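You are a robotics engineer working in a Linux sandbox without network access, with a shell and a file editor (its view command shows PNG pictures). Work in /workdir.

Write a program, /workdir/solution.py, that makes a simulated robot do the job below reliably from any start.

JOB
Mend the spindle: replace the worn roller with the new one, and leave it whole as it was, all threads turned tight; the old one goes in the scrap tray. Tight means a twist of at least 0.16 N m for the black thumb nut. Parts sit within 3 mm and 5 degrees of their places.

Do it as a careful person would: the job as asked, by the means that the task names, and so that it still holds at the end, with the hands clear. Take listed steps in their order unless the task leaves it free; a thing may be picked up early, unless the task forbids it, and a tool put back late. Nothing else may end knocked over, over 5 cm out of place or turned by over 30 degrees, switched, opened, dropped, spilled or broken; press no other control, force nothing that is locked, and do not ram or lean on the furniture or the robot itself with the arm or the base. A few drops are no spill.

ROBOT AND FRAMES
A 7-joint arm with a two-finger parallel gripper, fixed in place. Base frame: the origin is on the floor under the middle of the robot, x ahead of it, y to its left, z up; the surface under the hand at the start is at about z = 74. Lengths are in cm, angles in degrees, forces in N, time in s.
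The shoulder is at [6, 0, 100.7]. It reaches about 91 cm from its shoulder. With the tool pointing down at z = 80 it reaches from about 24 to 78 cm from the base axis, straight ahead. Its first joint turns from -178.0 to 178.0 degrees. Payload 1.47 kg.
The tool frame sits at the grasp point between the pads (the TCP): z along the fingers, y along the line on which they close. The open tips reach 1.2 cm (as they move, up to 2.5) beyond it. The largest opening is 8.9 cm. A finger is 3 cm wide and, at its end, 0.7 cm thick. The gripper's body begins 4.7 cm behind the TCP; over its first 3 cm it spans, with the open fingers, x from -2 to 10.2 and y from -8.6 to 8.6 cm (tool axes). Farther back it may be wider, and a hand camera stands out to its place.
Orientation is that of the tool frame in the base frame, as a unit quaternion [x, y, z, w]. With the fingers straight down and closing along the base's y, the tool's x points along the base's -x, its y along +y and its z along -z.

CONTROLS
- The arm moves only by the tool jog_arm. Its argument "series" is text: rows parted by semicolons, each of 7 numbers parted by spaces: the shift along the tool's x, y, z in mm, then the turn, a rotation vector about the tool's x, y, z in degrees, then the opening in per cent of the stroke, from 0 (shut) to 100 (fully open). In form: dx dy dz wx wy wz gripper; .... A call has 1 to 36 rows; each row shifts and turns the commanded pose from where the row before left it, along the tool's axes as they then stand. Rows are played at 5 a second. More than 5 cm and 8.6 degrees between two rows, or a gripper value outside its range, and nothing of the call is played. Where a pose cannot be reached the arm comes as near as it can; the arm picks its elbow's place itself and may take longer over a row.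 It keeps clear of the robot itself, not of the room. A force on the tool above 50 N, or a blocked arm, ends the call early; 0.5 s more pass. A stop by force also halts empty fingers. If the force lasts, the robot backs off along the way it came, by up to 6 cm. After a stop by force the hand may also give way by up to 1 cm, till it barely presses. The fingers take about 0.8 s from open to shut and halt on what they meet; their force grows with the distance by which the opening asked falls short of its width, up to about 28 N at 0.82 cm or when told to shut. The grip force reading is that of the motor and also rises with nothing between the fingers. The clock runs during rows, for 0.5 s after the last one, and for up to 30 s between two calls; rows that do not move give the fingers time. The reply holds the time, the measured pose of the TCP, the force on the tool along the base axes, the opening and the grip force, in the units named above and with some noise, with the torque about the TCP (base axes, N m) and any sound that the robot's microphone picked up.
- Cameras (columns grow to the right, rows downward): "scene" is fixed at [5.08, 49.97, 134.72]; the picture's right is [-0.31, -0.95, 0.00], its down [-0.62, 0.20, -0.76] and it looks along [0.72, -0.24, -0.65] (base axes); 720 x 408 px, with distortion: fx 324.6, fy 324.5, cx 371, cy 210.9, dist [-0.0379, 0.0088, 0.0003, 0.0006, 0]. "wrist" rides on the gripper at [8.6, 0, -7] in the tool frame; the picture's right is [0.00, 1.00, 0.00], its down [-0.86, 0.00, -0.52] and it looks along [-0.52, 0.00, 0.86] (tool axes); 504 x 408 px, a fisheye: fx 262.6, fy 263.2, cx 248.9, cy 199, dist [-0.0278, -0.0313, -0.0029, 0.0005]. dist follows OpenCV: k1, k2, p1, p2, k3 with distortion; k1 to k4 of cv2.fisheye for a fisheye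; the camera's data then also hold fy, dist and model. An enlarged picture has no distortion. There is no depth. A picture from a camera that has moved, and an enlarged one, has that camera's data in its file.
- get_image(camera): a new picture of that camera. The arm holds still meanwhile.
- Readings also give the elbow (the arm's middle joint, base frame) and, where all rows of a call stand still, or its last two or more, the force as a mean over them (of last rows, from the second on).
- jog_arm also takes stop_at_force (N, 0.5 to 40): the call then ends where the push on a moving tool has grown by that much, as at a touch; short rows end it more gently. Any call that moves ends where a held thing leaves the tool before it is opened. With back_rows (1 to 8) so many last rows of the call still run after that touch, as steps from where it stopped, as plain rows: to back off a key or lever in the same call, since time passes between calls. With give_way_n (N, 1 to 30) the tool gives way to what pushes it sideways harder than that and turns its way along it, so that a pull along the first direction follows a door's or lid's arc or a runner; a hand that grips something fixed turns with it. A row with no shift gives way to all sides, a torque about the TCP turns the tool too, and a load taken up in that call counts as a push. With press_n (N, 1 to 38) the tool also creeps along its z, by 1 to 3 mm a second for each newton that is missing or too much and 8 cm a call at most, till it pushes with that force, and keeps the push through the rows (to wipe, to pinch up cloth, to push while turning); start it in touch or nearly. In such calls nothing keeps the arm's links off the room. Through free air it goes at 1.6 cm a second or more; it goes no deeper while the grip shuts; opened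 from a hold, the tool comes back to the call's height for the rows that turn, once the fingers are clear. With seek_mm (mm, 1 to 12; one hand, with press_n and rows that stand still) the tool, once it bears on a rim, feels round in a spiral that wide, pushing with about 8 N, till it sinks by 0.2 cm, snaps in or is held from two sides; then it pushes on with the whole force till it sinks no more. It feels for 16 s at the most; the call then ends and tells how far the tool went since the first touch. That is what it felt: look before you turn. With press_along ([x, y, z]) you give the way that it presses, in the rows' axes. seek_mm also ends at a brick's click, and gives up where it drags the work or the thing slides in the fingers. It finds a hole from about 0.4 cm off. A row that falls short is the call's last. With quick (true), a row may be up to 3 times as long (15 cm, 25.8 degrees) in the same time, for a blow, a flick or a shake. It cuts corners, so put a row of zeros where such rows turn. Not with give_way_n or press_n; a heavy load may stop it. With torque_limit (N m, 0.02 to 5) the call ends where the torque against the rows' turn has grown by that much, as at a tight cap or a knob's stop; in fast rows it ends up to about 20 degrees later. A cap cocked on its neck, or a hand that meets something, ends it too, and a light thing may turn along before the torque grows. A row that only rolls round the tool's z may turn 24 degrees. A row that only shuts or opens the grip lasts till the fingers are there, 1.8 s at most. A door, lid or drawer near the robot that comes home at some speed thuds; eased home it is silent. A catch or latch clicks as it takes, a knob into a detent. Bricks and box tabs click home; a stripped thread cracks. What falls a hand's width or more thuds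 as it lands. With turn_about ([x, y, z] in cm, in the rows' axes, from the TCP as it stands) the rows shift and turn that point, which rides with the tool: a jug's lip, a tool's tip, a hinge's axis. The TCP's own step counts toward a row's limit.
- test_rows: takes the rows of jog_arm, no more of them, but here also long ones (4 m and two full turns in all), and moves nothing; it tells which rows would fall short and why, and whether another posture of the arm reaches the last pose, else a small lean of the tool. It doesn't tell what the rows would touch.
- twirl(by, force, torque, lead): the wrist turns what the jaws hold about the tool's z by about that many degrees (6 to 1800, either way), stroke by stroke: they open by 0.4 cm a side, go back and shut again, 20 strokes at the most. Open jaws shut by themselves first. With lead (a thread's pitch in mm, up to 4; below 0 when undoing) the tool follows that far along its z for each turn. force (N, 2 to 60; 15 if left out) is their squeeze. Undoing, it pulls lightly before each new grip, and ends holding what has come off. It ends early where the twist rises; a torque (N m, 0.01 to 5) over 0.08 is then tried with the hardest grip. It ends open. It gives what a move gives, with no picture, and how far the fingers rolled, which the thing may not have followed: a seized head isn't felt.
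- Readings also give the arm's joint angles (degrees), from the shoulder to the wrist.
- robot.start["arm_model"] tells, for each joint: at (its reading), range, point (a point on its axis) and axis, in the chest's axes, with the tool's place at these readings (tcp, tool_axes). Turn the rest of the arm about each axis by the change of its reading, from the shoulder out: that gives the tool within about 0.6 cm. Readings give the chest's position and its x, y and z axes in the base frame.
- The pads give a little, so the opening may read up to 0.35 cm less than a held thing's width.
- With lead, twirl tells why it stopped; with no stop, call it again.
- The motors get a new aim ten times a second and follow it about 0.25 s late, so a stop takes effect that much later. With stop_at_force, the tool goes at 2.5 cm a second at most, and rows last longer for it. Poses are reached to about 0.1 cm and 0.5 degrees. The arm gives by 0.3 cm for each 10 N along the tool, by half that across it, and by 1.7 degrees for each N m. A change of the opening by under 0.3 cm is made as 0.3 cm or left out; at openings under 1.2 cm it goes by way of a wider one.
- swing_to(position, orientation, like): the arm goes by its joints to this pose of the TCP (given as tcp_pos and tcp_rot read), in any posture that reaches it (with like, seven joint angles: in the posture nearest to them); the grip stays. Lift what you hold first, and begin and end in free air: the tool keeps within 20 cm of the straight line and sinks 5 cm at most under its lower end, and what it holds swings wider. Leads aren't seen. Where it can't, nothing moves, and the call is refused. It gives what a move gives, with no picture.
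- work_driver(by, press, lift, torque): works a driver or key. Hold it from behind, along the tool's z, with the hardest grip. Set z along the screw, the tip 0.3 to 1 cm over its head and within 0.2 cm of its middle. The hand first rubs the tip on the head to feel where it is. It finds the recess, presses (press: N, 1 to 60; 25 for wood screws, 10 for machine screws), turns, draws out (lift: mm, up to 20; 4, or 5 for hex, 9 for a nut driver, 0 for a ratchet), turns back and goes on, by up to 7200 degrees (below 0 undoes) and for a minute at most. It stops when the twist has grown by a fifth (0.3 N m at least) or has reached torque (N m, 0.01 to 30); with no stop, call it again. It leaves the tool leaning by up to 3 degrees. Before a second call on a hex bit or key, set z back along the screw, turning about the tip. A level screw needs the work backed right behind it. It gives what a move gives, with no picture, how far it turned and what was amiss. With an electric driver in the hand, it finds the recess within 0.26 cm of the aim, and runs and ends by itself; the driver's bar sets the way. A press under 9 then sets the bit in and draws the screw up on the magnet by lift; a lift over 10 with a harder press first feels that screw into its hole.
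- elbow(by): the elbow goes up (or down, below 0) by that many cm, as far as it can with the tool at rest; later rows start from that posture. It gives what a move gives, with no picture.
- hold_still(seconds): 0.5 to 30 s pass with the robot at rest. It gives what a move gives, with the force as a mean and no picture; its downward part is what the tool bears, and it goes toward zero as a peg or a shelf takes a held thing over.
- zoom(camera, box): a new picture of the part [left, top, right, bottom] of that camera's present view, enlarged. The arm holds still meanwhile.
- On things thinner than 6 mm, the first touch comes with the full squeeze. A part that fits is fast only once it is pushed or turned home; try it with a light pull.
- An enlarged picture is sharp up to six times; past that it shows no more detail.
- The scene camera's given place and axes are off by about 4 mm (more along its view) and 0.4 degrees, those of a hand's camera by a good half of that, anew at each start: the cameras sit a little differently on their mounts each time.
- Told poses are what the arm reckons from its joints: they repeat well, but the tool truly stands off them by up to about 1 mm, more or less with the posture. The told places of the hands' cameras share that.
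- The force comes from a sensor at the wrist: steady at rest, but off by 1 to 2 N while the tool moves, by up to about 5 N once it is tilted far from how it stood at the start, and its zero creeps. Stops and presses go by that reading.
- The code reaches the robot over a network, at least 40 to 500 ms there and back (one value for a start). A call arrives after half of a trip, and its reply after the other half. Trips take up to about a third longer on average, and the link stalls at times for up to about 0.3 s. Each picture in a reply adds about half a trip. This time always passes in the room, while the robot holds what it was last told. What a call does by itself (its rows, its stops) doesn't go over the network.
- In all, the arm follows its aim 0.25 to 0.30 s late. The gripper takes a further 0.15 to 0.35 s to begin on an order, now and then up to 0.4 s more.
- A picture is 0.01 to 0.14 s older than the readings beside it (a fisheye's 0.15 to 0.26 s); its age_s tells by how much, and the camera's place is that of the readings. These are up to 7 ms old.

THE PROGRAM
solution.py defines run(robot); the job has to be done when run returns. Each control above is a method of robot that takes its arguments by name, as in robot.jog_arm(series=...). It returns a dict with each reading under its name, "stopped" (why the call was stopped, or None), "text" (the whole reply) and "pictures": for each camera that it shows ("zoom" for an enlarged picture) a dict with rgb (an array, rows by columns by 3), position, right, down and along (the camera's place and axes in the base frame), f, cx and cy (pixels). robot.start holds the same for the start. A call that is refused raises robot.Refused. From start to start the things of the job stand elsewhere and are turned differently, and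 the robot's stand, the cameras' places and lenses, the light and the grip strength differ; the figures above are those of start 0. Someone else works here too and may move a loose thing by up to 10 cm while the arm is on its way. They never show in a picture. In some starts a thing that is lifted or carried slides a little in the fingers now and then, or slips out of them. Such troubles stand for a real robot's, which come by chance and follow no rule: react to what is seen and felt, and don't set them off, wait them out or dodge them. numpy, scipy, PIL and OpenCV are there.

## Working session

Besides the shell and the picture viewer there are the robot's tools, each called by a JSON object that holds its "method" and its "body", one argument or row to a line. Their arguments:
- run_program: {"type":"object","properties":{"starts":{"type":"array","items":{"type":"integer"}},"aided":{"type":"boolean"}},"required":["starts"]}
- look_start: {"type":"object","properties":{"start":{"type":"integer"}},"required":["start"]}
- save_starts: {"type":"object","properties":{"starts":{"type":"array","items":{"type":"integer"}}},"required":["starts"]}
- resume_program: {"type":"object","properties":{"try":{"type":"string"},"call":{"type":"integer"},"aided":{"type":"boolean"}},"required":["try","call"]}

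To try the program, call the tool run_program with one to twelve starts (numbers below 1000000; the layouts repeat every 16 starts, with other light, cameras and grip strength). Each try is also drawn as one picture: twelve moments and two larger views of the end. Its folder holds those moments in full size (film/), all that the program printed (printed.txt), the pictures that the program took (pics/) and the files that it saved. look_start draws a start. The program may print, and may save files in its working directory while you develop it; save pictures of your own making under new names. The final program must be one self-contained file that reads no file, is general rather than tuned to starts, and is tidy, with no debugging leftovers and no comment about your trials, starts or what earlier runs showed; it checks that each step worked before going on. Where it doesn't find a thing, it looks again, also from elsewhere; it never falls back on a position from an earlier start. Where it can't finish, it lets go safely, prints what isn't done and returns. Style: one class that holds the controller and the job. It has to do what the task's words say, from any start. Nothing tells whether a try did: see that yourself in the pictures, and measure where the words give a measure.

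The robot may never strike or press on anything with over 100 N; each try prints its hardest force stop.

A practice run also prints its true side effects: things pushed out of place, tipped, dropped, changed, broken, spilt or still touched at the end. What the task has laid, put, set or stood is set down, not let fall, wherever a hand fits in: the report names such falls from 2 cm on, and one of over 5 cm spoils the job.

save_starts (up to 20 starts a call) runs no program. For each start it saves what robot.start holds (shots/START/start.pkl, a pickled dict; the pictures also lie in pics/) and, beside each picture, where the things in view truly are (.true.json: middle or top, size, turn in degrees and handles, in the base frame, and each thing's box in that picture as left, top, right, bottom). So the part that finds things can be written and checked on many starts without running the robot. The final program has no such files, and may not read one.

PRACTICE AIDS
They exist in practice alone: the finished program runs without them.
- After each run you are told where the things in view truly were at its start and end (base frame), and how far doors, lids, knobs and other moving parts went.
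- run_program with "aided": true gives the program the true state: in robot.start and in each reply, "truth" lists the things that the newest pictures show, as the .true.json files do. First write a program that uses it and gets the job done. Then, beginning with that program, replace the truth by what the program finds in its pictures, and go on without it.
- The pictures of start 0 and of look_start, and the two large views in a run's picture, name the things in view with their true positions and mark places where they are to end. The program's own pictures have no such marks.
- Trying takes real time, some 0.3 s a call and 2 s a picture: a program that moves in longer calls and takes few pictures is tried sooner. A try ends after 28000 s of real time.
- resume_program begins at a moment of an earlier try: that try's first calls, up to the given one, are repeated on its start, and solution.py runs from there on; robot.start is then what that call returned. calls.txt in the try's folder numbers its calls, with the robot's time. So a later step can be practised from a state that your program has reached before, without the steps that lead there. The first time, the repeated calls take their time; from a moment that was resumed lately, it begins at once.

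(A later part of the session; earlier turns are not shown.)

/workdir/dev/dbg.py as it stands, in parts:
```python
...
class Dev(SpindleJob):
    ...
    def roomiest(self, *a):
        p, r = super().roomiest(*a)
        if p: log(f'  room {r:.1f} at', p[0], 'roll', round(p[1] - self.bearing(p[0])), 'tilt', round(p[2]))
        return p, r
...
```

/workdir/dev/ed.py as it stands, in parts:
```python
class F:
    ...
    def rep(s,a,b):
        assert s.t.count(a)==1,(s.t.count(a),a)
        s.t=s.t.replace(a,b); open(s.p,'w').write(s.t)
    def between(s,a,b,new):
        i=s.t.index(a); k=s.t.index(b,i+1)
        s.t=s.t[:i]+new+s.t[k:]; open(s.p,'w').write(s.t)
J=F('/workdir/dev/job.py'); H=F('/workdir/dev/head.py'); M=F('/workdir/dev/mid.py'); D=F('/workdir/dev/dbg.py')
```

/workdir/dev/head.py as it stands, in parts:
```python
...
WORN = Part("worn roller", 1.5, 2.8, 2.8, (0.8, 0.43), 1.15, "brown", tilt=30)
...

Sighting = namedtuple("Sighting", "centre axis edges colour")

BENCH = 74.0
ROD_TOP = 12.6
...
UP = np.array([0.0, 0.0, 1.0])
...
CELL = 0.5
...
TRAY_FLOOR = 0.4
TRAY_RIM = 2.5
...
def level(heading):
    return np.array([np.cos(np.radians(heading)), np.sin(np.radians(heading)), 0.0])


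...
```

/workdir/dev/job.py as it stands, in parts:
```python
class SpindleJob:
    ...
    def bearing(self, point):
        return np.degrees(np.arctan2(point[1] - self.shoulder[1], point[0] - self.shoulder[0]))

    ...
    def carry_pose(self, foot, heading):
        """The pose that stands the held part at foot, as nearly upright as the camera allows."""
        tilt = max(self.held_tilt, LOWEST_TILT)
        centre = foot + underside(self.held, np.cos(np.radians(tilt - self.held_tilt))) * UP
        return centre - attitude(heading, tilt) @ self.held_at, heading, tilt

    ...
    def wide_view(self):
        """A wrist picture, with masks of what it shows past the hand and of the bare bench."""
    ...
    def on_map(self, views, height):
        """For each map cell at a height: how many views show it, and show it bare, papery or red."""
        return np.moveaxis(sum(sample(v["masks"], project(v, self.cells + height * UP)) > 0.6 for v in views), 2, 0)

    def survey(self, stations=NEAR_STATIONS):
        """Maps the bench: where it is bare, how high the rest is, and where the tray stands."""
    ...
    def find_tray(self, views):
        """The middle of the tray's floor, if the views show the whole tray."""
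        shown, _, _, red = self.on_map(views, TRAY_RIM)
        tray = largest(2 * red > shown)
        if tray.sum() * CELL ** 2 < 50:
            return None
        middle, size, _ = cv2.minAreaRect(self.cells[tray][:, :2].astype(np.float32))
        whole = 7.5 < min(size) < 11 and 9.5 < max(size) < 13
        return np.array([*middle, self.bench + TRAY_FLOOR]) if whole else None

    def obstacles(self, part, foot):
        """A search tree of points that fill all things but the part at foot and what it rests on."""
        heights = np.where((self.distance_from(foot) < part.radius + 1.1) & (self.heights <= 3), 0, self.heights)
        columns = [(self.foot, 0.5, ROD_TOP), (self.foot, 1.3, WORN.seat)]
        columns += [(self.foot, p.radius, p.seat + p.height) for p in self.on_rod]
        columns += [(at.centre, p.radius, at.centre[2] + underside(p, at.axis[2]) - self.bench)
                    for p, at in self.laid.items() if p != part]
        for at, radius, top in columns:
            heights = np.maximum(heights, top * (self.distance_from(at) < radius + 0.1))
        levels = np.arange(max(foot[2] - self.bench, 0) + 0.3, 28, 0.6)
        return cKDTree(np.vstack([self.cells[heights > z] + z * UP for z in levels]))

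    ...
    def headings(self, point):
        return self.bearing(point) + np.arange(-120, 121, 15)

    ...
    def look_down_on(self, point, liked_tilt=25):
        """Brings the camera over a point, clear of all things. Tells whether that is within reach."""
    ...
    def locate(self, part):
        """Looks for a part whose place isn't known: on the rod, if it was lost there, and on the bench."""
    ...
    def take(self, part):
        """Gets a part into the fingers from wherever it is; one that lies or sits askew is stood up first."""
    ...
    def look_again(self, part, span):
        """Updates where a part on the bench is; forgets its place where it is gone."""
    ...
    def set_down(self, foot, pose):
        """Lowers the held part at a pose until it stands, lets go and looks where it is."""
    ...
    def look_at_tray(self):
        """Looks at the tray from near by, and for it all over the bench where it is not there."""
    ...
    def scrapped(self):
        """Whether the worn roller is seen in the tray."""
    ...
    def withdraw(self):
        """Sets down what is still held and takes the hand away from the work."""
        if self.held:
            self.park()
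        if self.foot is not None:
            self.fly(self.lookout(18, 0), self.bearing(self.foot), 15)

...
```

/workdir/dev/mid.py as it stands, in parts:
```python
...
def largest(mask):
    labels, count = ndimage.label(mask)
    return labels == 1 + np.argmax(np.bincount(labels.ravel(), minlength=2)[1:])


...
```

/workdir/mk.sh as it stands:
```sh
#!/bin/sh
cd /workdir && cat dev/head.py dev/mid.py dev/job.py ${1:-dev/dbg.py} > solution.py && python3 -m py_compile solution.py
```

```bash
cd /workdir && sed -n 480,892p dev/job.py
```

```text
        """Places in the last survey that have the part's colour, the likeliest first."""
        points = np.vstack([ring(part.band, part.height, 10), ring(part.radius + 1.5, part.height / 2, 10)])
        votes = count = 0
        for view in self.views:
            pixels = project(view, self.cells[:, :, None] + points)
            shown, bare = np.moveaxis(sample(view["masks"], pixels)[..., :2], -1, 0)
            colour = colour_share(part.colour, sample(log_image(view), pixels), self.bench_tone)
            share = (0.3 + 0.7 * colour) * shown * (1 - bare)
            votes = votes + share[..., :10].sum(2) - 1.5 * share[..., 10:].sum(2)
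            count = count + shown[..., :10].sum(2)
        votes = votes / np.maximum(count, 10) * (margin(hull(self.bare)) > 1) * (self.heights < 6)
        votes *= np.where(self.once_free, 1, 0.4) * (self.distance_from(self.foot) > 2)
        for other, at in self.laid.items():
            votes[self.distance_from(at.centre) < other.radius + 0.5] *= 0.3
        votes *= votes > 0.12
        if part in self.lost_at:
            away = self.distance_from(self.lost_at[part])
            votes /= 1 + away / 15
            below = np.unravel_index(away.argmin(), away.shape)
            votes[below] = max(votes[below], 0.25)
        while votes.any():
            foot = self.cells.reshape(-1, 3)[votes.argmax()]
            yield foot + part.height / 2 * UP
            votes[self.distance_from(foot) < 2] = 0

    def look_down_on(self, point, liked_tilt=25):
        """Brings the camera over a point, clear of all things. Tells whether that is within reach."""
        heading = self.bearing(point)
        for tilt in sorted((0, 12, 25), key=lambda t: abs(t - liked_tilt)):
            position = self.safe_above(point - (2 + tilt / 3) * level(heading)) + UP
            if self.reaches(position, attitude(heading, tilt)):
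                self.fly(position, heading, tilt)
                return True
        return False

    def locate(self, part):
        """Looks for a part whose place isn't known: on the rod, if it was lost there, and on the bench."""
        if part == self.held or part in self.on_rod or part in self.laid:
            return
        if np.linalg.norm((self.lost_at.get(part, self.shoulder) - self.foot)[:2]) < 5:
            self.fly(self.foot + 20 * UP, self.bearing(self.foot), 0)
            if self.sight_on_rod(part, 1.0 if part == NUT else 0.5):
                self.on_rod.append(part)
                return
            seen = self.sight_loose(part, self.foot + (ROD_TOP + part.height / 4) * UP, 1.5)
            if seen:
                self.laid[part] = seen
                return
        for stations in (NEAR_STATIONS, NEAR_STATIONS[1:2] + FAR_STATIONS):
            self.survey(stations)
            found = []
            for centre in itertools.islice(self.candidates(part), 5):
                seen = self.look_down_on(centre) and self.sight_loose(part, centre, 1.6)
                if seen:
                    found.append(seen)
                    if seen.edges > 0.74:
                        break
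            if found:
                self.laid[part] = max(found, key=lambda sighting: sighting.edges)
                return
        raise RuntimeError(f"the {part.name} was not found")

    # ------------------------------------------------------------------ taking and setting down

    def take(self, part):
        """Gets a part into the fingers from wherever it is; one that lies or sits askew is stood up first."""
        for _ in range(4):
            if self.held and (self.held != part or not self.sits_well()):
                self.park()
            if self.held:
                return
            self.locate(part)
            if part in self.on_rod:
                self.take_off(part)
            else:
                self.fetch(part)
        raise RuntimeError(f"no good grip was found on the {part.name}")

    def look_again(self, part, span):
        """Updates where a part on the bench is; forgets its place where it is gone."""
        centre = self.laid.pop(part).centre
        seen = self.sight_loose(part, centre, span)
        if not seen:
            self.lost_at[part] = centre
            raise RuntimeError(f"the {part.name} is no longer where it was")
        self.laid[part] = seen
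        return seen.centre

    def grip_pose(self, part):
        """The pose for gripping a part on the bench: with the tilt that suits best, if there is room."""
        seen = self.laid[part]
        depth = underside(part, seen.axis[2])
        foot = seen.centre - depth * UP
        if foot[2] < self.bench + 0.25:
            foot[2] = self.bench
        if stands(seen):
            foot[2] += depth - part.height / 2
            choices = [[(grip_position(part, foot, heading, tilt), heading, tilt) for heading in self.headings(foot)]
                       for tilt in (part.tilt, 30 - part.tilt, 15, -15)]
        else:
            roll = np.degrees(np.arctan2(seen.axis[1], seen.axis[0])) - self.bearing(foot)
            headings = self.bearing(foot) + wrap(roll + np.array([0, 180]))
            seen = seen._replace(centre=foot + depth * UP)
            choices = [[(side_grip_position(part, seen, heading, tilt), heading, tilt) for heading in headings]
                       for tilt in (55, 42, 0, 25)]
        options = []
        for poses in choices:
            options.append(self.roomiest(part, foot, poses))
            if options[-1][1] > 0.8:
                break
        pose, _ = max(options, key=lambda option: option[1])
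        if pose is None:
            raise RuntimeError(f"the {part.name} is out of reach")
        return pose

    def fetch(self, part):
        """Takes a part from the bench, looking once from above and once between the fingers."""
        for _ in range(3):
            position, heading, tilt = self.grip_pose(part)
            self.fly(position + 6 * UP, heading, tilt, open_gap(part))
            before = self.laid[part]
            shift = self.look_again(part, 1.5) - before.centre
            if np.linalg.norm(shift) < 0.6 and abs(self.laid[part].axis @ before.axis) > 0.97:
                break
        position = position + shift * [1, 1, 0]
        self.travel((position + (2 * underside(part, before.axis[2]) + 1) * UP, heading, tilt))
        if self.creep((position[2], 0.4)):
            self.lost_at[part] = self.laid.pop(part).centre
            raise RuntimeError(f"the fingers met something at the {part.name}")
        expected = self.laid[part].centre
        centre = self.look_again(part, 0.8)
        if np.linalg.norm(centre - expected) > 0.7:
            raise RuntimeError(f"the {part.name} has been moved")
        self.take_hold(part, centre, tilt if stands(before) else upright_tilt(before.axis @ self.axes))
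        self.travel((self.aim + 3 * UP, heading, tilt), speed=1.5)

    def set_down(self, foot, pose):
        """Lowers the held part at a pose until it stands, lets go and looks where it is."""
        part = self.held
        position, heading, tilt = pose
        self.fly(position + 4.5 * UP, heading, tilt)
        if not self.creep((position[2] + 1.0, 0.45), (position[2] - 1.2, 0.15), force=3):
            raise RuntimeError(f"the {part.name} met no support")
        if self.tcp[2] > position[2] + 1.0:
            self.creep((position[2] + 4.5, 0.45), force=10)
            self.look_in_hand()
            self.survey()
            raise RuntimeError(f"something is in the way of the {part.name}")
        self.let_go()
        self.laid[part] = Sighting(foot + part.height / 2 * UP, UP, 0, 0)
        self.travel((self.aim + 5 * UP, heading, tilt), speed=2)
        self.look_again(part, 1.5)

    def park(self):
        """Stands the held part on the bench, at a spot that is seen to be bare."""
        for _ in range(5):
            foot, pose = self.parking_pose()
            self.look_down_on(foot, self.held_tilt)
            shown, bare, _, _ = self.on_map([self.wide_view()], 0.0)
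            taken = (shown > bare) & (self.distance_from(foot) < self.held.radius + 1.5)
            if taken.sum() < 3:
                return self.set_down(foot, pose)
            self.survey()
            self.bare &= ~taken
        raise RuntimeError(f"no bare spot was found for the {self.held.name}")

    # ------------------------------------------------------------------ work on the rod

    def rod(self, part):
        """The foot of the rod, as the arm reckons it in the posture that holds a part."""
        return self.rod_for_tilt.get(part.tilt, self.foot)

    def reach_on_rod(self, part):
        """Brings the open fingers round the topmost part on the rod. Returns that part's centre."""
        heading, tilt = self.bearing(self.foot), part.tilt
        position = grip_position(part, self.rod(part) + part.seat * UP, heading, tilt)
        self.fly(self.safe_above(position), heading, tilt, open_gap(part))
        if self.creep((position[2], 0.5), force=6):
            raise RuntimeError(f"the fingers met something at the {part.name}")
        seen = self.sight_on_rod(part, 1.0 if part == NUT else 0.5)
        if not seen:
            self.on_rod.remove(part)
            self.lost_at[part] = self.tcp
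            raise RuntimeError(f"the {part.name} is not on the rod")
        if tilt:
            self.rod_for_tilt[tilt] = np.array([*seen.centre[:2], self.bench])
        seat = max(part.seat, seen.centre[2] - part.height / 2 - self.bench - 0.15)
        self.travel((grip_position(part, self.rod(part) + seat * UP, heading, tilt), heading, tilt))
        return np.array([*self.rod(part)[:2], seen.centre[2]])

    def take_off(self, part):
        centre = self.reach_on_rod(part)
        if part == NUT:
            before = self.tcp
            self.unscrew()
            centre += self.tcp - before
        self.on_rod.remove(part)
        self.take_hold(part, centre, part.tilt)
        self.lift_off()

    def lift_off(self):
        """Draws the held part straight up until it is clear of the rod."""
        for _ in range(6):
            rise = self.bench + ROD_TOP + 1.5 - self.held_foot()[2]
            if not self.creep((self.tcp[2] + max(rise, 0.5), 0.4), force=14):
                return
            self.aim_at_reading()
        part = self.held
        self.let_go()
        self.on_rod.append(part)
        raise RuntimeError(f"the {part.name} does not come off the rod")

    def twirl(self, **options):
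        stopped = self.read(self.robot.twirl(force=20, **options)) or ""
        self.aim_at_reading()
        self.opening = 0 if "still held" in stopped else open_gap(NUT)
        return stopped

    def unscrew(self):
        for _ in range(6):
            if "come off" in self.twirl(by=-720, lead=-PITCH_MM):
                return
        raise RuntimeError("the thumb nut does not come off its thread")

    def over_rod(self):
        """Looks how the held part sits in the fingers, and brings its hole over the rod."""
        self.rise()
        self.look_in_hand()
        if not self.sits_well():
            raise RuntimeError(f"the {self.held.name} sits askew in the fingers")
        position, heading, tilt = self.carry_pose(self.rod(self.held) + ROD_TOP * UP, self.bearing(self.foot))
        self.fly(position + 1.8 * UP, heading, tilt)
        self.travel((position + 0.7 * UP, heading, tilt), speed=1.5)

    def held_height(self):
        return self.held_foot()[2] - self.bench

    def slide_on(self):
        """Lowers the held part over the rod until it meets something."""
        part, height = self.held, self.held_height()
        legs = [(ROD_TOP - 0.6, 0.12), (part.seat + 0.5, 0.45), (part.seat - 0.4, 0.12)]
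        self.creep(*[(self.aim[2] + z - height, step) for z, step in legs if z < height], force=7)

    def feel_for_hole(self):
        self.rest(6, press_n=6, seek_mm=4, press_along=(-UP @ self.aim_axes).tolist())
        self.aim_at_reading()
        self.check_hold()

    def put_on(self, part):
        """Slides a part down the rod to its seat and checks that it is there."""
        self.locate(part)
        if part in self.on_rod:
            return
        self.take(part)
        for attempt in range(3):
            self.over_rod()
            self.slide_on()
            if attempt and self.held_height() > ROD_TOP - 0.5:
                self.feel_for_hole()
            for _ in range(3):
                if part.seat + 0.4 < self.held_height() < ROD_TOP - 0.5:
                    self.aim_at_reading()
                    self.slide_on()
            if self.held_height() < part.seat + 1.0:
                break
            self.lift_off()
        else:
            self.park()
            raise RuntimeError(f"the {part.name} does not go on the rod")
        self.let_go()
        self.creep((self.aim[2] + 1.5, 0.5), force=10)
        if not self.sight_on_rod(part):
            self.lost_at[part] = self.tcp
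            raise RuntimeError(f"the {part.name} is not on its seat")
        self.on_rod.append(part)

    def start_nut(self):
        """Sets the nut on the rod until a light pull shows that its thread has caught."""
        self.take(NUT)
        for attempt in range(4):
            self.over_rod()
            self.slide_on()
            if attempt > 1:
                self.feel_for_hole()
            caught = self.tcp
            if self.creep((caught[2] + 0.7, 0.1), force=5):
                self.play([(np.array([*self.tcp[:2], caught[2]]), self.aim_axes)] * 3)
                self.held = None
                self.on_rod.append(NUT)
                return
        self.park()
        raise RuntimeError("the thumb nut does not catch on its thread")

    def mean_twist(self):
        readings = []
        for _ in range(4):
            self.rest(1)
            readings.append(self.twist)
        return np.mean(readings)

    def nut_is_tight(self):
        """Turns the nut on by small steps, and tells whether the twist reaches what is asked."""
        self.set_gap(open_gap(NUT))
        slack = self.mean_twist()
        self.set_gap(0)
        twist = 0
        for _ in range(28):
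            self.play([(self.aim, self.aim_axes @ turn([0, 0, 1.5]))] * 2)
            twist = self.mean_twist() - slack
            if twist > TIGHT:
                break
        self.set_gap(open_gap(NUT))
        return twist > TIGHT

    def screw_on(self):
        """Runs the nut down and turns it tight; one that binds above its seat is taken off again."""
        self.locate(NUT)
        if NUT in self.on_rod:
            self.reach_on_rod(NUT)
        else:
            self.start_nut()
        for _ in range(4):
            if self.twirl(by=720, lead=PITCH_MM, torque=TIGHT):
                break
        self.rest()
        if not self.sight_on_rod(NUT, 0.3):
            self.take_off(NUT)
            raise RuntimeError("the thumb nut did not run down to its seat")
        self.reach_on_rod(NUT)
        if not self.nut_is_tight():
            raise RuntimeError("the thumb nut is not tight")

    # ------------------------------------------------------------------ the job

    def look_over_bench(self):
        self.locate(NEW)
        self.once_free = self.heights < 1

    def strip(self, part):
        if part not in self.laid:
            self.take(part)
            self.park()

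    def look_at_tray(self):
        """Looks at the tray from near by, and for it all over the bench where it is not there."""
        for stations in (NEAR_STATIONS, NEAR_STATIONS[1:2] + FAR_STATIONS, NEAR_STATIONS):
            if self.tray is not None and self.look_down_on(self.tray):
                expected, self.tray = self.tray, self.find_tray([self.wide_view()])
                if self.tray is not None and np.linalg.norm(self.tray - expected) < 2:
                    return
            self.survey(stations)
        if self.tray is None:
            raise RuntimeError("the scrap tray was not found")

    def scrapped(self):
        """Whether the worn roller is seen in the tray."""
        self.locate(WORN)
        if WORN not in self.laid:
            return False
        self.look_at_tray()
        self.look_down_on(self.laid[WORN].centre)
        offset = self.look_again(WORN, 1.6) - self.tray
        return np.linalg.norm(offset[:2]) < 3.6 and offset[2] < WORN.radius + 0.4

    def scrap(self):
        """Stands the worn roller in the tray; one that has fallen in is taken up and set down anew."""
        self.locate(WORN)
        if self.lost_at.pop(WORN, None) is None and self.scrapped():
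            return
        self.take(WORN)
        self.look_at_tray()
        pose, _ = self.roomiest(WORN, self.tray, [self.carry_pose(self.tray, h) for h in self.headings(self.tray)])
        if pose is None:
            raise RuntimeError("the scrap tray is out of reach")
        self.set_down(self.tray, pose)
        if not self.scrapped():
            raise RuntimeError("the worn roller is not in the tray")

    def withdraw(self):
        """Sets down what is still held and takes the hand away from the work."""
        if self.held:
            self.park()
        if self.foot is not None:
            self.fly(self.lookout(18, 0), self.bearing(self.foot), 15)

    def persist(self, step, *arguments):
        """Runs a step, and again from the state that it left where it goes amiss."""
        for tries_left in range(TRIES - 1, -1, -1):
            try:
                return step(*arguments)
            except (RuntimeError, self.robot.Refused) as trouble:
                if not tries_left:
                    raise RuntimeError(str(trouble)) from trouble
                print(f"Trying again: {trouble}.")

    def run(self):
        steps = [("find the spindle", self.find_spindle), ("measure the spindle", self.measure_spindle),
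                 ("find the new roller", self.look_over_bench),
                 *[(f"take off the {p.name}", self.strip, p) for p in (NUT, *SPACERS[::-1])],
                 ("scrap the worn roller", self.scrap),
                 *[(f"put on the {p.name}", self.put_on, p) for p in (NEW, *SPACERS)],
                 ("tighten the thumb nut", self.screw_on), ("check the scrap tray", self.scrap)]
        try:
            while steps:
                self.persist(*steps[0][1:])
                steps.pop(0)
            print("The spindle is mended.")
        except RuntimeError as trouble:
            print(f"Stopped: {trouble}. Not done: {', '.join(step[0] for step in steps)}.")
        try:
            self.persist(self.withdraw)
        except RuntimeError as trouble:
            print(f"The hand could not be withdrawn: {trouble}.")
```

```bash
cd /workdir && cat dev/dbg.py dev/ed.py dev/x7.py; ls runs; ls dev
```

```text
np.set_printoptions(precision=2, suppress=True, linewidth=170)
LOG = open("log.txt", "w")
def log(*a):
    print(*a, file=LOG, flush=True)
OFFSET = 0
PARTS = {p.name: p for p in (NUT, *SPACERS, WORN, NEW)}
def pack(v):
    if isinstance(v, Part): return 'P:' + v.name
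    if isinstance(v, Sighting): return ('S', *v)
    if isinstance(v, dict): return {pack(k): pack(x) for k, x in v.items()}
    if isinstance(v, list): return [pack(x) for x in v]
    return v
def unpack(v):
    if isinstance(v, str) and v.startswith('P:'): return PARTS[v[2:]]
    if isinstance(v, tuple) and v[:1] == ('S',): return Sighting(*v[1:])
    if isinstance(v, dict): return {unpack(k): unpack(x) for k, x in v.items()}
    if isinstance(v, list): return [unpack(x) for x in v]
    return v
def revive(robot, path, cls=None):
    import pickle, gzip
    j = (cls or Dev).__new__(cls or Dev); j.robot = robot; j.views = []; j.at_ease = False
    j.__dict__.update(unpack(pickle.load(gzip.open(path))))
    if 'ever_bare' in j.__dict__: j.once_free = j.heights < 1
    j.lens = robot.get_image(camera='wrist')['pictures']['wrist']
    ticks = np.arange(-MAP_HALF, MAP_HALF, CELL)
    j.cells = j.foot + np.stack([*np.meshgrid(ticks, ticks), np.zeros((len(ticks),) * 2)], -1)
    j.rest(2)
    return j
class Dev(SpindleJob):
    t = 0
    def read(self, reply):
        self.t = reply['time_s']; self.reply = reply
        if (reply['stopped'] and 'as was asked' not in reply['stopped']) or 'sound' in reply['text'].lower():
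            log(f'  [{self.robot._n}] t{self.t:.0f} STOP', (reply['stopped'] or '')[:60], np.array(reply['tcp_pos']), 'F', reply['force'], 'gap', reply['finger_gap'], reply.get('sound', ''))
        return super().read(reply)
    def sight(self, view, part, centre, *a, **k):
        s = super().sight(view, part, centre, *a, **k)
        log(f'  [{self.robot._n}] t{self.t:.0f} sight {part.name} c{s.centre} d{s.centre - centre} ax{s.axis} e{s.edges:.2f} col{s.colour:.2f}')
        return s
    def fit_mount(self, *a):
        r = super().fit_mount(*a); log('  mount', self.mount, 'nut', r); return r
    def look_in_hand(self):
        super().look_in_hand(); log('  held', self.held_at, round(self.held_tilt, 1))
    def slide_on(self):
        a = self.tcp - self.aim; super().slide_on(); log(f'  slide_on height {self.held_height():.2f} seat {self.held.seat} F', self.force, 'miss', a)
    def mean_twist(self):
        t = super().mean_twist(); log(f'  twist {t:.2f} gap {self.gap}'); return t
    def roomiest(self, *a):
        p, r = super().roomiest(*a)
        if p: log(f'  room {r:.1f} at', p[0], 'roll', round(p[1] - self.bearing(p[0])), 'tilt', round(p[2]))
        return p, r
    def twirl(self, **o):
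        r = super().twirl(**o); log('  twirl', o, self.tcp, 'twist', self.twist, 'gap', self.gap); return r
    def persist(self, step, *a):
        def logged(*a):
            log(f'[{self.robot._n}] t{self.t:.0f} STEP', step.__name__, *[p.name for p in a])
            st = {k: v for k, v in self.__dict__.items() if k not in ('robot', 'views', 'reply', 'lens', 'cells')}
            import pickle, gzip
            with gzip.open(f'state_{self.robot._n + OFFSET}.gz', 'wb') as f: pickle.dump(pack(st), f)
            try:
                return step(*a)
            except RuntimeError as e:
                log(f'[{self.robot._n}] t{self.t:.0f} TROUBLE', e, self.tcp); raise
        return super().persist(logged, *a)
def run(robot):
    j = Dev(robot); j.run()
class F:
    def __init__(s,p): s.p=p; s.t=open(p).read()
    def rep(s,a,b):
        assert s.t.count(a)==1,(s.t.count(a),a)
        s.t=s.t.replace(a,b); open(s.p,'w').write(s.t)
    def between(s,a,b,new):
        i=s.t.index(a); k=s.t.index(b,i+1)
        s.t=s.t[:i]+new+s.t[k:]; open(s.p,'w').write(s.t)
J=F('/workdir/dev/job.py'); H=F('/workdir/dev/head.py'); M=F('/workdir/dev/mid.py'); D=F('/workdir/dev/dbg.py')
def lose(j):
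    j.lost_at[j.held] = j.tcp; log('LOSE', j.held.name, j.tcp); j.let_go(); j.rest(5)
def run(robot):
    j = revive(robot, '/workdir/runs/017_start28/state_135.gz')
    try:
        c = j.reach_on_rod(WORN); j.on_rod.remove(WORN); j.take_hold(WORN, c, 30); j.creep((j.tcp[2] + 5, 0.4), force=14); lose(j)
        log('scrapped', j.scrapped())
        j.take(WORN)
        j.fly(*j.carry_pose(j.tray + 12 * UP, j.bearing(j.tray))); lose(j)
        j.tray = j.tray + [0, 7, 0]
        j.persist(j.scrap)
        j.persist(j.put_on, NEW)
        j.take(WHEEL)
        j.fly(*j.carry_pose(j.foot + 4.6 * level(j.bearing(j.foot) + 160) + 14 * UP, j.bearing(j.foot))); lose(j)
        j.persist(j.put_on, WHEEL)
        j.take(SLEEVE)
        j.fly(*j.carry_pose(j.tray + 2.9 * level(-45) + 8 * UP, j.bearing(j.tray))); lose(j)
        for p in SPACERS[1:]: j.persist(j.put_on, p)
        j.take(NUT)
        j.fly(*j.carry_pose(j.foot + 13.3 * UP, j.bearing(j.foot))); lose(j)
        j.persist(j.screw_on)
    except RuntimeError as e:
        print('FAILED', e)
    j.persist(j.withdraw)
002_start1
003_start3
004_start3
005_start3
006_start3
007_start3
008_start3
010_start0
010_start1
010_start10
010_start11
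010_start15
010_start4
010_start6
010_start7
011_start0
012_start0
012_start11
012_start4
012_start7
013_start4
014_start4
015_start10
016_start1
016_start2
016_start3
016_start5
016_start6
016_start8
017_start16
017_start20
017_start23
017_start25
017_start26
017_start27
017_start28
017_start29
017_start30
017_start31
018_start28
019_start28
020_start28
021_start28
022_start28
023_start28
base.py
body.py
dbg.py
e1.py
e2.py
e3.py
e4.py
e5.py
ed.py
head.py
job.py
m1.py
m2.py
m3.py
main.py
mid.py
pp.py
t1.py
t2.py
t3.py
t4.py
tmp.py
util.py
v1.py
v2.py
v3.py
v4.py
x1.py
x2.py
x3.py
x4.py
x5.py
x6.py
x7.py
```

```bash
cd /workdir && (cat dev/dbg.py dev/x7.py; echo TRIES=3) > /tmp/tail.py; ./mk.sh /tmp/tail.py
```

```text
(no output)
```

{"method": "resume_program", "body": {
  "try": "017_start28",
  "call": 134
}}

```text
start 28: the program ran to its end; ended at 608 s after 80 calls; force stops 0; side effects: feed roller worn was dropped, not set down; picture: runs/024_start28/film.png
truly, at the start (base frame, cm): new roller middle [71.0, 1.8, 75.4], turned -33.0 degrees; green guide wheel middle [67.2, 10.6, 80.1], turned -45.0 degrees; brass sleeve middle [67.2, 10.6, 81.5], turned -45.0 degrees; ball bearing middle [67.2, 10.6, 82.9], turned -45.0 degrees; orange collar middle [67.2, 10.6, 84.1], turned -45.0 degrees; white drive gear middle [67.2, 10.6, 85.3], turned -45.0 degrees; black thumb nut middle [67.2, 10.6, 86.7], turned -45.0 degrees; worn roller middle [67.2, 10.6, 78.2], turned -45.0 degrees; scrap tray top [49.1, 10.3, 74.4], turned -45.0 degrees
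truly, at the end (base frame, cm): new roller middle [71.0, 1.8, 75.4], turned -33.0 degrees; green guide wheel middle [56.2, 22.1, 74.5], turned -76.0 degrees; brass sleeve middle [57.7, 6.6, 74.9], turned -93.0 degrees; ball bearing middle [65.7, -1.0, 74.5], turned -56.0 degrees; orange collar middle [58.8, 16.1, 74.6], turned -53.0 degrees; white drive gear middle [63.6, 20.1, 74.6], turned 54.0 degrees; black thumb nut middle [61.1, 2.6, 74.7], turned -38.0 degrees; worn roller middle [46.2, 10.4, 75.8], turned -112.0 degrees; scrap tray top [49.2, 10.4, 74.4], turned -44.0 degrees; scrap tray middle [49.2, 10.4, 75.2], turned -44.0 degrees; feed spindle leaflet middle [84.8, 22.9, 87.3], turned -49.0 degrees
Trying again: the fingers met something at the worn roller.
Trying again: the fingers met something at the worn roller.
FAILED the fingers met something at the worn roller
```

```bash
cd /workdir && cat runs/024_start28/log.txt | cut -c1-200; ls runs/024_start28 runs/024_start28/pics | head -80
```

```text
  [7] t436 sight worn roller c[67.11 10.6  78.14] d[-0.03  0.03 -0.02] ax[0. 0. 1.] e0.72 col0.88
LOSE worn roller [66.52 10.41 84.81]
  [17] t453 sight worn roller c[67.11 10.57 78.14] d[-0.03  0.   -0.02] ax[0. 0. 1.] e0.69 col0.88
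scrapped False
  [20] t462 sight worn roller c[67.12 10.58 78.15] d[-0.02  0.01 -0.01] ax[0. 0. 1.] e0.68 col0.88
LOSE worn roller [48.67 10.37 89.42]
[29] t483 STEP scrap
  [38] t497 sight worn roller c[46.06 11.16 74.11] d[ 0.42  0.59 -1.25] ax[0. 0. 1.] e0.34 col0.51
  [38] t497 sight worn roller c[45.54 10.86 75.33] d[-0.1   0.29 -0.03] ax[0.2  0.17 0.97] e0.37 col0.46
  [38] t497 sight worn roller c[46.27 10.31 75.21] d[ 0.63 -0.26 -0.25] ax[-0.94  0.34  0.  ] e0.64 col1.00
  [40] t502 sight worn roller c[47.03 12.13 75.37] d[-1.61  1.56  0.01] ax[0. 0. 1.] e0.23 col0.26
  [40] t502 sight worn roller c[47.01 12.4  75.21] d[-1.63  1.83 -0.15] ax[-0.3  -0.29  0.91] e0.27 col0.25
  [40] t502 sight worn roller c[46.92 12.18 75.56] d[-1.72  1.6   0.1 ] ax[-0.94  0.35  0.  ] e0.40 col0.13
  [42] t508 sight worn roller c[58.76 16.05 73.89] d[-0.88  1.47 -1.47] ax[0. 0. 1.] e0.33 col1.00
  [42] t508 sight worn roller c[59.08 16.38 73.9 ] d[-0.56  1.81 -1.46] ax[-0.22 -0.24  0.94] e0.33 col1.00
  [42] t508 sight worn roller c[58.99 16.   73.99] d[-0.64  1.42 -1.47] ax[-0.95  0.32  0.  ] e0.35 col0.99
  [44] t513 sight worn roller c[40.91 17.44 75.2 ] d[-1.73  1.37 -0.16] ax[0. 0. 1.] e0.22 col0.36
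  [44] t513 sight worn roller c[41.01 17.71 75.78] d[-1.63  1.64  0.42] ax[0.1  0.17 0.98] e0.22 col0.51
  [44] t513 sight worn roller c[43.28 15.78 74.01] d[ 0.64 -0.29 -1.45] ax[-0.74  0.67  0.  ] e0.50 col0.00
  [46] t519 sight worn roller c[58.77 16.06 73.9 ] d[-1.37 -1.01 -1.46] ax[0. 0. 1.] e0.37 col1.00
  [46] t519 sight worn roller c[58.98 16.15 73.93] d[-1.16 -0.92 -1.43] ax[-0.16 -0.06  0.99] e0.40 col1.00
  [46] t519 sight worn roller c[59.14 16.27 74.02] d[-1.   -0.8  -1.44] ax[-0.88  0.47  0.  ] e0.37 col0.93
  room 0.1 at [45.27 10.67 76.82] roll -35 tilt 55
  room 0.0 at [45.35 10.64 77.02] roll -35 tilt 42
  room 0.0 at [46.27 10.31 76.66] roll -34 tilt 0
  room 0.1 at [45.36 10.64 77.06] roll -35 tilt 25
  [48] t526 sight worn roller c[45.37 11.27 74.42] d[-0.9   0.96 -0.79] ax[0. 0. 1.] e0.25 col0.50
  [48] t526 sight worn roller c[45.71 10.27 75.13] d[-0.56 -0.04 -0.08] ax[ 0.02 -0.33  0.94] e0.35 col0.83
  [48] t526 sight worn roller c[46.07 10.21 75.81] d[-0.19 -0.1   0.5 ] ax[-0.92  0.39  0.  ] e0.81 col0.79
  room 0.1 at [45.1  10.62 77.17] roll -38 tilt 55
  room 0.1 at [45.17 10.58 77.37] roll -38 tilt 42
  room 0.1 at [46.07 10.21 77.01] roll -37 tilt 0
  room 0.1 at [45.18 10.58 77.41] roll -38 tilt 25
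  [51] t535 sight worn roller c[45.72 10.97 75.7 ] d[-0.35  0.77 -0.11] ax[0. 0. 1.] e0.25 col0.42
  [51] t535 sight worn roller c[45.12 10.57 75.71] d[-0.96  0.36 -0.1 ] ax[ 0.25 -0.01  0.97] e0.36 col0.62
  [51] t535 sight worn roller c[46.07 10.21 75.85] d[-0.    0.01 -0.06] ax[-0.92  0.39  0.  ] e0.86 col0.83
[53] t542 TROUBLE the fingers met something at the worn roller [45.24 10.61 78.48]
[53] t542 STEP scrap
  [62] t558 sight worn roller c[45.63 11.24 75.31] d[-0.01  0.67 -0.05] ax[0. 0. 1.] e0.33 col0.41
  [62] t558 sight worn roller c[45.39 10.94 75.21] d[-0.25  0.37 -0.15] ax[0.21 0.18 0.96] e0.37 col0.46
  [62] t558 sight worn roller c[45.96 10.33 75.67] d[ 0.32 -0.25  0.21] ax[-0.93  0.38  0.  ] e0.78 col1.00
  room 0.0 at [44.98 10.72 76.82] roll -37 tilt 55
  room 0.0 at [45.06 10.69 77.02] roll -37 tilt 42
  room 0.1 at [45.96 10.33 76.66] roll -37 tilt 0
  room 0.0 at [45.07 10.69 77.06] roll -37 tilt 25
  [64] t565 sight worn roller c[45.72 10.37 75.57] d[-0.24  0.04 -0.09] ax[0. 0. 1.] e0.29 col0.90
  [64] t565 sight worn roller c[46.56 10.11 75.64] d[ 0.6  -0.22 -0.03] ax[ 0.25 -0.22  0.94] e0.32 col0.83
  [64] t565 sight worn roller c[45.92 10.3  75.82] d[-0.04 -0.03  0.06] ax[-0.93  0.37  0.  ] e0.82 col1.00
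[66] t572 TROUBLE the fingers met something at the worn roller [45.88 10.36 78.84]
[66] t572 STEP scrap
  [75] t588 sight worn roller c[45.99 11.27 73.95] d[ 0.35  0.7  -1.41] ax[0. 0. 1.] e0.35 col0.46
  [75] t588 sight worn roller c[45.64 10.86 75.26] d[-0.    0.29 -0.1 ] ax[0.05 0.23 0.97] e0.37 col0.43
  [75] t588 sight worn roller c[46.02 10.35 75.74] d[ 0.38 -0.22  0.28] ax[-0.93  0.38  0.  ] e0.79 col1.00
  room 0.0 at [45.04 10.75 77.1 ] roll -37 tilt 55
  room 0.0 at [45.11 10.72 77.3 ] roll -37 tilt 42
  room 0.1 at [46.02 10.35 76.94] roll -37 tilt 0
  room 0.0 at [45.12 10.71 77.34] roll -37 tilt 25
  [77] t595 sight worn roller c[45.82 10.38 75.63] d[-0.19  0.03 -0.11] ax[0. 0. 1.] e0.29 col0.92
  [77] t595 sight worn roller c[46.66 10.1  75.66] d[ 0.65 -0.25 -0.08] ax[ 0.23 -0.22  0.95] e0.32 col0.87
  [77] t595 sight worn roller c[46.   10.31 75.85] d[-0.01 -0.03  0.02] ax[-0.93  0.37  0.  ] e0.82 col1.00
[79] t602 TROUBLE the fingers met something at the worn roller [45.94 10.34 78.83]
[79] t602 STEP withdraw
runs/024_start28:
calls.txt
film
film.png
log.txt
pics
printed.txt
solution.py
state_29.gz
state_53.gz
state_66.gz
state_79.gz

runs/024_start28/pics:
160_zoom.json
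160_zoom.png
161_wrist.json
161_wrist.png
166_zoom.json
166_zoom.png
177_zoom.json
177_zoom.png
180_zoom.json
180_zoom.png
193_wrist.json
193_wrist.png
195_wrist.json
195_wrist.png
197_wrist.json
197_wrist.png
199_zoom.json
199_zoom.png
202_zoom.json
202_zoom.png
204_zoom.json
204_zoom.png
206_zoom.json
206_zoom.png
208_zoom.json
208_zoom.png
210_zoom.json
210_zoom.png
214_zoom.json
214_zoom.png
219_wrist.json
219_wrist.png
221_wrist.json
221_wrist.png
223_wrist.json
223_wrist.png
225_zoom.json
225_zoom.png
228_zoom.json
228_zoom.png
233_wrist.json
233_wrist.png
235_wrist.json
235_wrist.png
237_wrist.json
237_wrist.png
239_zoom.json
239_zoom.png
241_zoom.json
241_zoom.png
```

```bash
cd /workdir && cat > /tmp/e.py <<'EOF'
import sys; sys.path.insert(0,'/workdir/dev')
from ed import *
J.rep('''        """Stands the worn roller in the tray; one that has fallen in is taken up and set down anew."""
        self.locate(WORN)
        if self.lost_at.pop(WORN, None) is None and self.scrapped():
            return
''','''        """Stands the worn roller in the tray, unless it is seen there already."""
        if self.scrapped():
            return
''')
EOF
python3 /tmp/e.py; (cat dev/dbg.py dev/x7.py; echo TRIES=3) > /tmp/tail.py; ./mk.sh /tmp/tail.py
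```

```text
(no output)
```

{"method": "resume_program", "body": {
  "try": "017_start28",
  "call": 134
}}

```text
start 28: the program ran to its end; ended at 596 s after 79 calls; force stops 0; side effects: feed roller worn was dropped, not set down; picture: runs/025_start28/film.png
truly, at the start (base frame, cm): new roller middle [71.0, 1.8, 75.4], turned -33.0 degrees; green guide wheel middle [67.2, 10.6, 80.1], turned -45.0 degrees; brass sleeve middle [67.2, 10.6, 81.5], turned -45.0 degrees; ball bearing middle [67.2, 10.6, 82.9], turned -45.0 degrees; orange collar middle [67.2, 10.6, 84.1], turned -45.0 degrees; white drive gear middle [67.2, 10.6, 85.3], turned -45.0 degrees; black thumb nut middle [67.2, 10.6, 86.7], turned -45.0 degrees; worn roller middle [67.2, 10.6, 78.2], turned -45.0 degrees; scrap tray top [49.1, 10.3, 74.4], turned -45.0 degrees
truly, at the end (base frame, cm): new roller middle [71.0, 1.8, 75.4], turned -33.0 degrees; green guide wheel middle [56.2, 22.1, 74.5], turned -76.0 degrees; brass sleeve middle [57.7, 6.6, 74.9], turned -93.0 degrees; ball bearing middle [65.7, -1.0, 74.5], turned -56.0 degrees; orange collar middle [58.8, 16.1, 74.6], turned -53.0 degrees; white drive gear middle [63.6, 20.1, 74.6], turned 54.0 degrees; black thumb nut middle [61.1, 2.6, 74.7], turned -38.0 degrees; worn roller middle [49.6, 14.4, 75.8], turned 53.0 degrees; scrap tray top [49.1, 10.4, 74.4], turned -45.0 degrees; scrap tray middle [49.1, 10.4, 75.2], turned -45.0 degrees; feed spindle leaflet middle [84.8, 22.9, 87.3], turned -49.0 degrees
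Trying again: the fingers met something at the worn roller.
Trying again: the worn roller is no longer where it was.
FAILED the fingers met something at the worn roller
```

```bash
cd /workdir && cat runs/025_start28/log.txt | grep -v "e0\.[0-4]" | cut -c1-200; ls runs/025_start28/pics | grep png | tr '\n' ' '
```

```text
  [7] t436 sight worn roller c[67.1  10.6  78.14] d[-0.04  0.02 -0.02] ax[0. 0. 1.] e0.71 col0.88
LOSE worn roller [66.45 10.46 84.97]
  [17] t453 sight worn roller c[67.18 10.59 78.24] d[0.04 0.02 0.08] ax[0. 0. 1.] e0.69 col0.88
scrapped False
  [20] t462 sight worn roller c[67.12 10.56 78.16] d[-0.02 -0.01  0.  ] ax[0. 0. 1.] e0.71 col0.88
LOSE worn roller [48.73 10.32 89.5 ]
[29] t483 STEP scrap
  [38] t497 sight worn roller c[49.57 14.28 75.7 ] d[-0.57 -0.79  0.24] ax[-0.79  0.61  0.  ] e0.80 col0.71
  [42] t504 sight worn roller c[49.58 14.3  75.66] d[ 0.01  0.02 -0.14] ax[-0.79  0.61  0.  ] e0.81 col0.71
  room 0.1 at [48.74 14.94 76.82] roll -57 tilt 55
  room 0.1 at [48.81 14.89 77.02] roll -57 tilt 42
  room 0.1 at [49.58 14.3  76.66] roll -56 tilt 0
  room 0.1 at [48.81 14.88 77.06] roll -57 tilt 25
  [44] t512 sight worn roller c[49.49 14.25 75.78] d[-0.09 -0.05  0.02] ax[-0.8  0.6  0. ] e0.80 col0.75
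[46] t519 TROUBLE the fingers met something at the worn roller [48.72 14.84 79.23]
[46] t519 STEP scrap
  [55] t534 sight worn roller c[49.67 14.44 75.32] d[ 0.03 -0.63 -0.14] ax[-0.8  0.6  0. ] e0.77 col0.71
  [59] t542 sight worn roller c[49.67 14.42 75.2 ] d[ 0.01 -0.01 -0.22] ax[-0.84  0.54  0.  ] e0.67 col0.71
  room 0.1 at [48.78 14.99 76.82] roll -52 tilt 55
  room 0.0 at [48.85 14.95 77.02] roll -52 tilt 42
  room 0.1 at [49.67 14.42 76.66] roll -51 tilt 0
  room 0.1 at [48.86 14.94 77.06] roll -52 tilt 25
  [61] t550 sight worn roller c[49.36 14.43 75.31] d[-0.32  0.    0.01] ax[-0.84  0.54  0.  ] e0.53 col0.81
[61] t550 TROUBLE the worn roller is no longer where it was [48.9  14.92 83.1 ]
[61] t550 STEP scrap
  [70] t568 sight worn roller c[49.58 14.4  75.66] d[-0.06 -0.67  0.2 ] ax[-0.8  0.6  0. ] e0.77 col0.71
  [74] t575 sight worn roller c[49.63 14.41 75.47] d[ 0.05  0.01 -0.29] ax[-0.8   0.59  0.  ] e0.79 col0.71
  room 0.1 at [48.78 15.04 76.82] roll -56 tilt 55
  room 0.1 at [48.84 14.99 77.02] roll -56 tilt 42
  room 0.1 at [49.63 14.41 76.66] roll -55 tilt 0
  room 0.1 at [48.85 14.98 77.06] roll -56 tilt 25
  [76] t583 sight worn roller c[49.53 14.37 75.81] d[-0.1  -0.04  0.23] ax[-0.8  0.6  0. ] e0.81 col0.75
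[78] t590 TROUBLE the fingers met something at the worn roller [48.79 14.82 79.24]
[78] t590 STEP withdraw
160_zoom.png 161_wrist.png 166_zoom.png 177_zoom.png 180_zoom.png 193_wrist.png 195_wrist.png 197_wrist.png 199_zoom.png 202_wrist.png 204_zoom.png 206_zoom.png 211_wrist.png 213_wrist.png 216_wrist.png 218_zoom.png 220_wrist.png 222_zoom.png 224_zoom.png 228_wrist.png 230_wrist.png 232_wrist.png 234_zoom.png 236_wrist.png 238_zoom.png 240_zoom.png 
```

```bash
cd /workdir && cat > /tmp/e.py <<'EOF'
import sys; sys.path.insert(0,'/workdir/dev')
from ed import *
H.rep('''Sighting = namedtuple("Sighting", "centre axis edges colour")
''','''Sighting = namedtuple("Sighting", "centre axis edges colour")
Tray = namedtuple("Tray", "floor corners")
''')
J.between('''        """The middle of the tray's floor, if the views show the whole tray."""''','''    def obstacles(''','''        """The middle of the tray's floor and the corners of its rim, if the views show the whole tray."""
        shown, _, _, red = self.on_map(views, TRAY_RIM)
        tray = largest(2 * red > shown)
        if tray.sum() * CELL ** 2 < 50:
            return None
        middle, size, _ = box = cv2.minAreaRect(self.cells[tray][:, :2].astype(np.float32))
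        whole = 7.5 < min(size) < 11 and 9.5 < max(size) < 13
        return Tray(np.array([*middle, self.bench + TRAY_FLOOR]), cv2.boxPoints(box)) if whole else None

''')
J.between('''            if self.tray is not None and self.look_down_on(self.tray):''','''    def withdraw(''','''            if self.tray and self.look_down_on(self.tray.floor):
                expected, self.tray = self.tray, self.find_tray([self.wide_view()])
                if self.tray and np.linalg.norm(self.tray.floor - expected.floor) < 2:
                    return
            self.survey(stations)
        if not self.tray:
            raise RuntimeError("the scrap tray was not found")

    def scrapped(self):
        """Whether the worn roller is seen in the tray."""
        self.locate(WORN)
        if WORN not in self.laid:
            return False
        self.look_at_tray()
        self.look_down_on(self.laid[WORN].centre)
        x, y, z = self.look_again(WORN, 1.6)
        return cv2.pointPolygonTest(self.tray.corners, (x, y), True) > 0.5 and z < self.bench + TRAY_RIM

    def scrap(self):
        """Stands the worn roller in the tray, unless it is seen there already."""
        if self.scrapped():
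            return
        self.take(WORN)
        self.look_at_tray()
        floor = self.tray.floor
        pose, _ = self.roomiest(WORN, floor, [self.carry_pose(floor, heading) for heading in self.headings(floor)])
        if pose is None:
            raise RuntimeError("the scrap tray is out of reach")
        self.set_down(floor, pose)
        if not self.scrapped():
            raise RuntimeError("the worn roller is not in the tray")

''')
D.rep('''    if isinstance(v, Sighting): return ('S', *v)
''','''    if isinstance(v, Sighting): return ('S', *v)
    if isinstance(v, Tray): return ('T', *v)
''')
D.rep('''    if isinstance(v, tuple) and v[:1] == ('S',): return Sighting(*v[1:])
''','''    if isinstance(v, tuple) and v[:1] == ('S',): return Sighting(*v[1:])
    if isinstance(v, tuple) and v[:1] == ('T',): return Tray(*v[1:])
''')
D.rep('''    j.lens = robot.get_image''','''    if isinstance(j.tray, np.ndarray): j.tray = Tray(j.tray, None)
    j.lens = robot.get_image''')
X=F('/workdir/dev/x7.py')
X.rep("j.carry_pose(j.tray + 12 * UP, j.bearing(j.tray))","j.carry_pose(j.tray.floor + 12 * UP, j.bearing(j.tray.floor))")
X.rep("j.tray = j.tray + [0, 7, 0]","j.tray = Tray(j.tray.floor + [0, 7, 0], None)")
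X.rep("j.carry_pose(j.tray + 2.9 * level(-45) + 8 * UP, j.bearing(j.tray))","j.carry_pose(j.tray.floor + 2.9 * level(-45) + 8 * UP, j.bearing(j.tray.floor))")
EOF
python3 /tmp/e.py; (cat dev/dbg.py dev/x7.py; echo TRIES=3) > /tmp/tail.py; ./mk.sh /tmp/tail.py; grep -n "self.tray" dev/job.py
```

```text
19:        self.foot = self.bench_tone = self.cells = self.tray = None
415:        self.tray = self.find_tray(self.views)
826:            if self.tray and self.look_down_on(self.tray.floor):
827:                expected, self.tray = self.tray, self.find_tray([self.wide_view()])
828:                if self.tray and np.linalg.norm(self.tray.floor - expected.floor) < 2:
831:        if not self.tray:
842:        return cv2.pointPolygonTest(self.tray.corners, (x, y), True) > 0.5 and z < self.bench + TRAY_RIM
850:        floor = self.tray.floor
```

{"method": "resume_program", "body": {
  "try": "017_start28",
  "call": 134
}}

```text
start 28: the program ran to its end; ended at 891 s after 230 calls; force stops 0; side effects: feed roller worn was dropped, not set down; picture: runs/026_start28/film.png
truly, at the start (base frame, cm): new roller middle [71.0, 1.8, 75.4], turned -33.0 degrees; green guide wheel middle [67.2, 10.6, 80.1], turned -45.0 degrees; brass sleeve middle [67.2, 10.6, 81.5], turned -45.0 degrees; ball bearing middle [67.2, 10.6, 82.9], turned -45.0 degrees; orange collar middle [67.2, 10.6, 84.1], turned -45.0 degrees; white drive gear middle [67.2, 10.6, 85.3], turned -45.0 degrees; black thumb nut middle [67.2, 10.6, 86.7], turned -45.0 degrees; worn roller middle [67.2, 10.6, 78.2], turned -45.0 degrees; scrap tray top [49.1, 10.3, 74.4], turned -45.0 degrees
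truly, at the end (base frame, cm): new roller middle [67.1, 10.6, 78.2], turned -69.0 degrees; green guide wheel middle [67.2, 10.6, 80.1], turned 1.0 degrees; brass sleeve middle [51.4, 8.3, 75.3], turned -44.0 degrees; ball bearing middle [65.7, -1.0, 74.5], turned -56.0 degrees; orange collar middle [58.8, 16.1, 74.6], turned -53.0 degrees; white drive gear middle [63.6, 20.1, 74.6], turned 54.0 degrees; black thumb nut middle [61.1, 2.6, 74.7], turned -38.0 degrees; worn roller middle [49.3, 10.5, 75.8], turned -47.0 degrees; scrap tray top [49.1, 10.3, 74.4], turned -45.0 degrees; scrap tray middle [49.1, 10.3, 75.2], turned -45.0 degrees; feed spindle leaflet middle [84.8, 22.9, 87.3], turned -49.0 degrees
truly, parts that move: teal box inner wall turns from 90 (shut) to 0 (open) degrees: 0 at the start, 0 to 0 on the way, 0 at the end; teal box wall top turns from 90 (shut) to 0 (open) degrees: -0 at the start, -0 to -0 on the way, -0 at the end; door lever turns from 0 (shut) to 40 (open) degrees: -0 at the start, -0 to -0 on the way, -0 at the end
Trying again: the brass sleeve was not found.
Trying again: the brass sleeve was not found.
FAILED the brass sleeve was not found
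```

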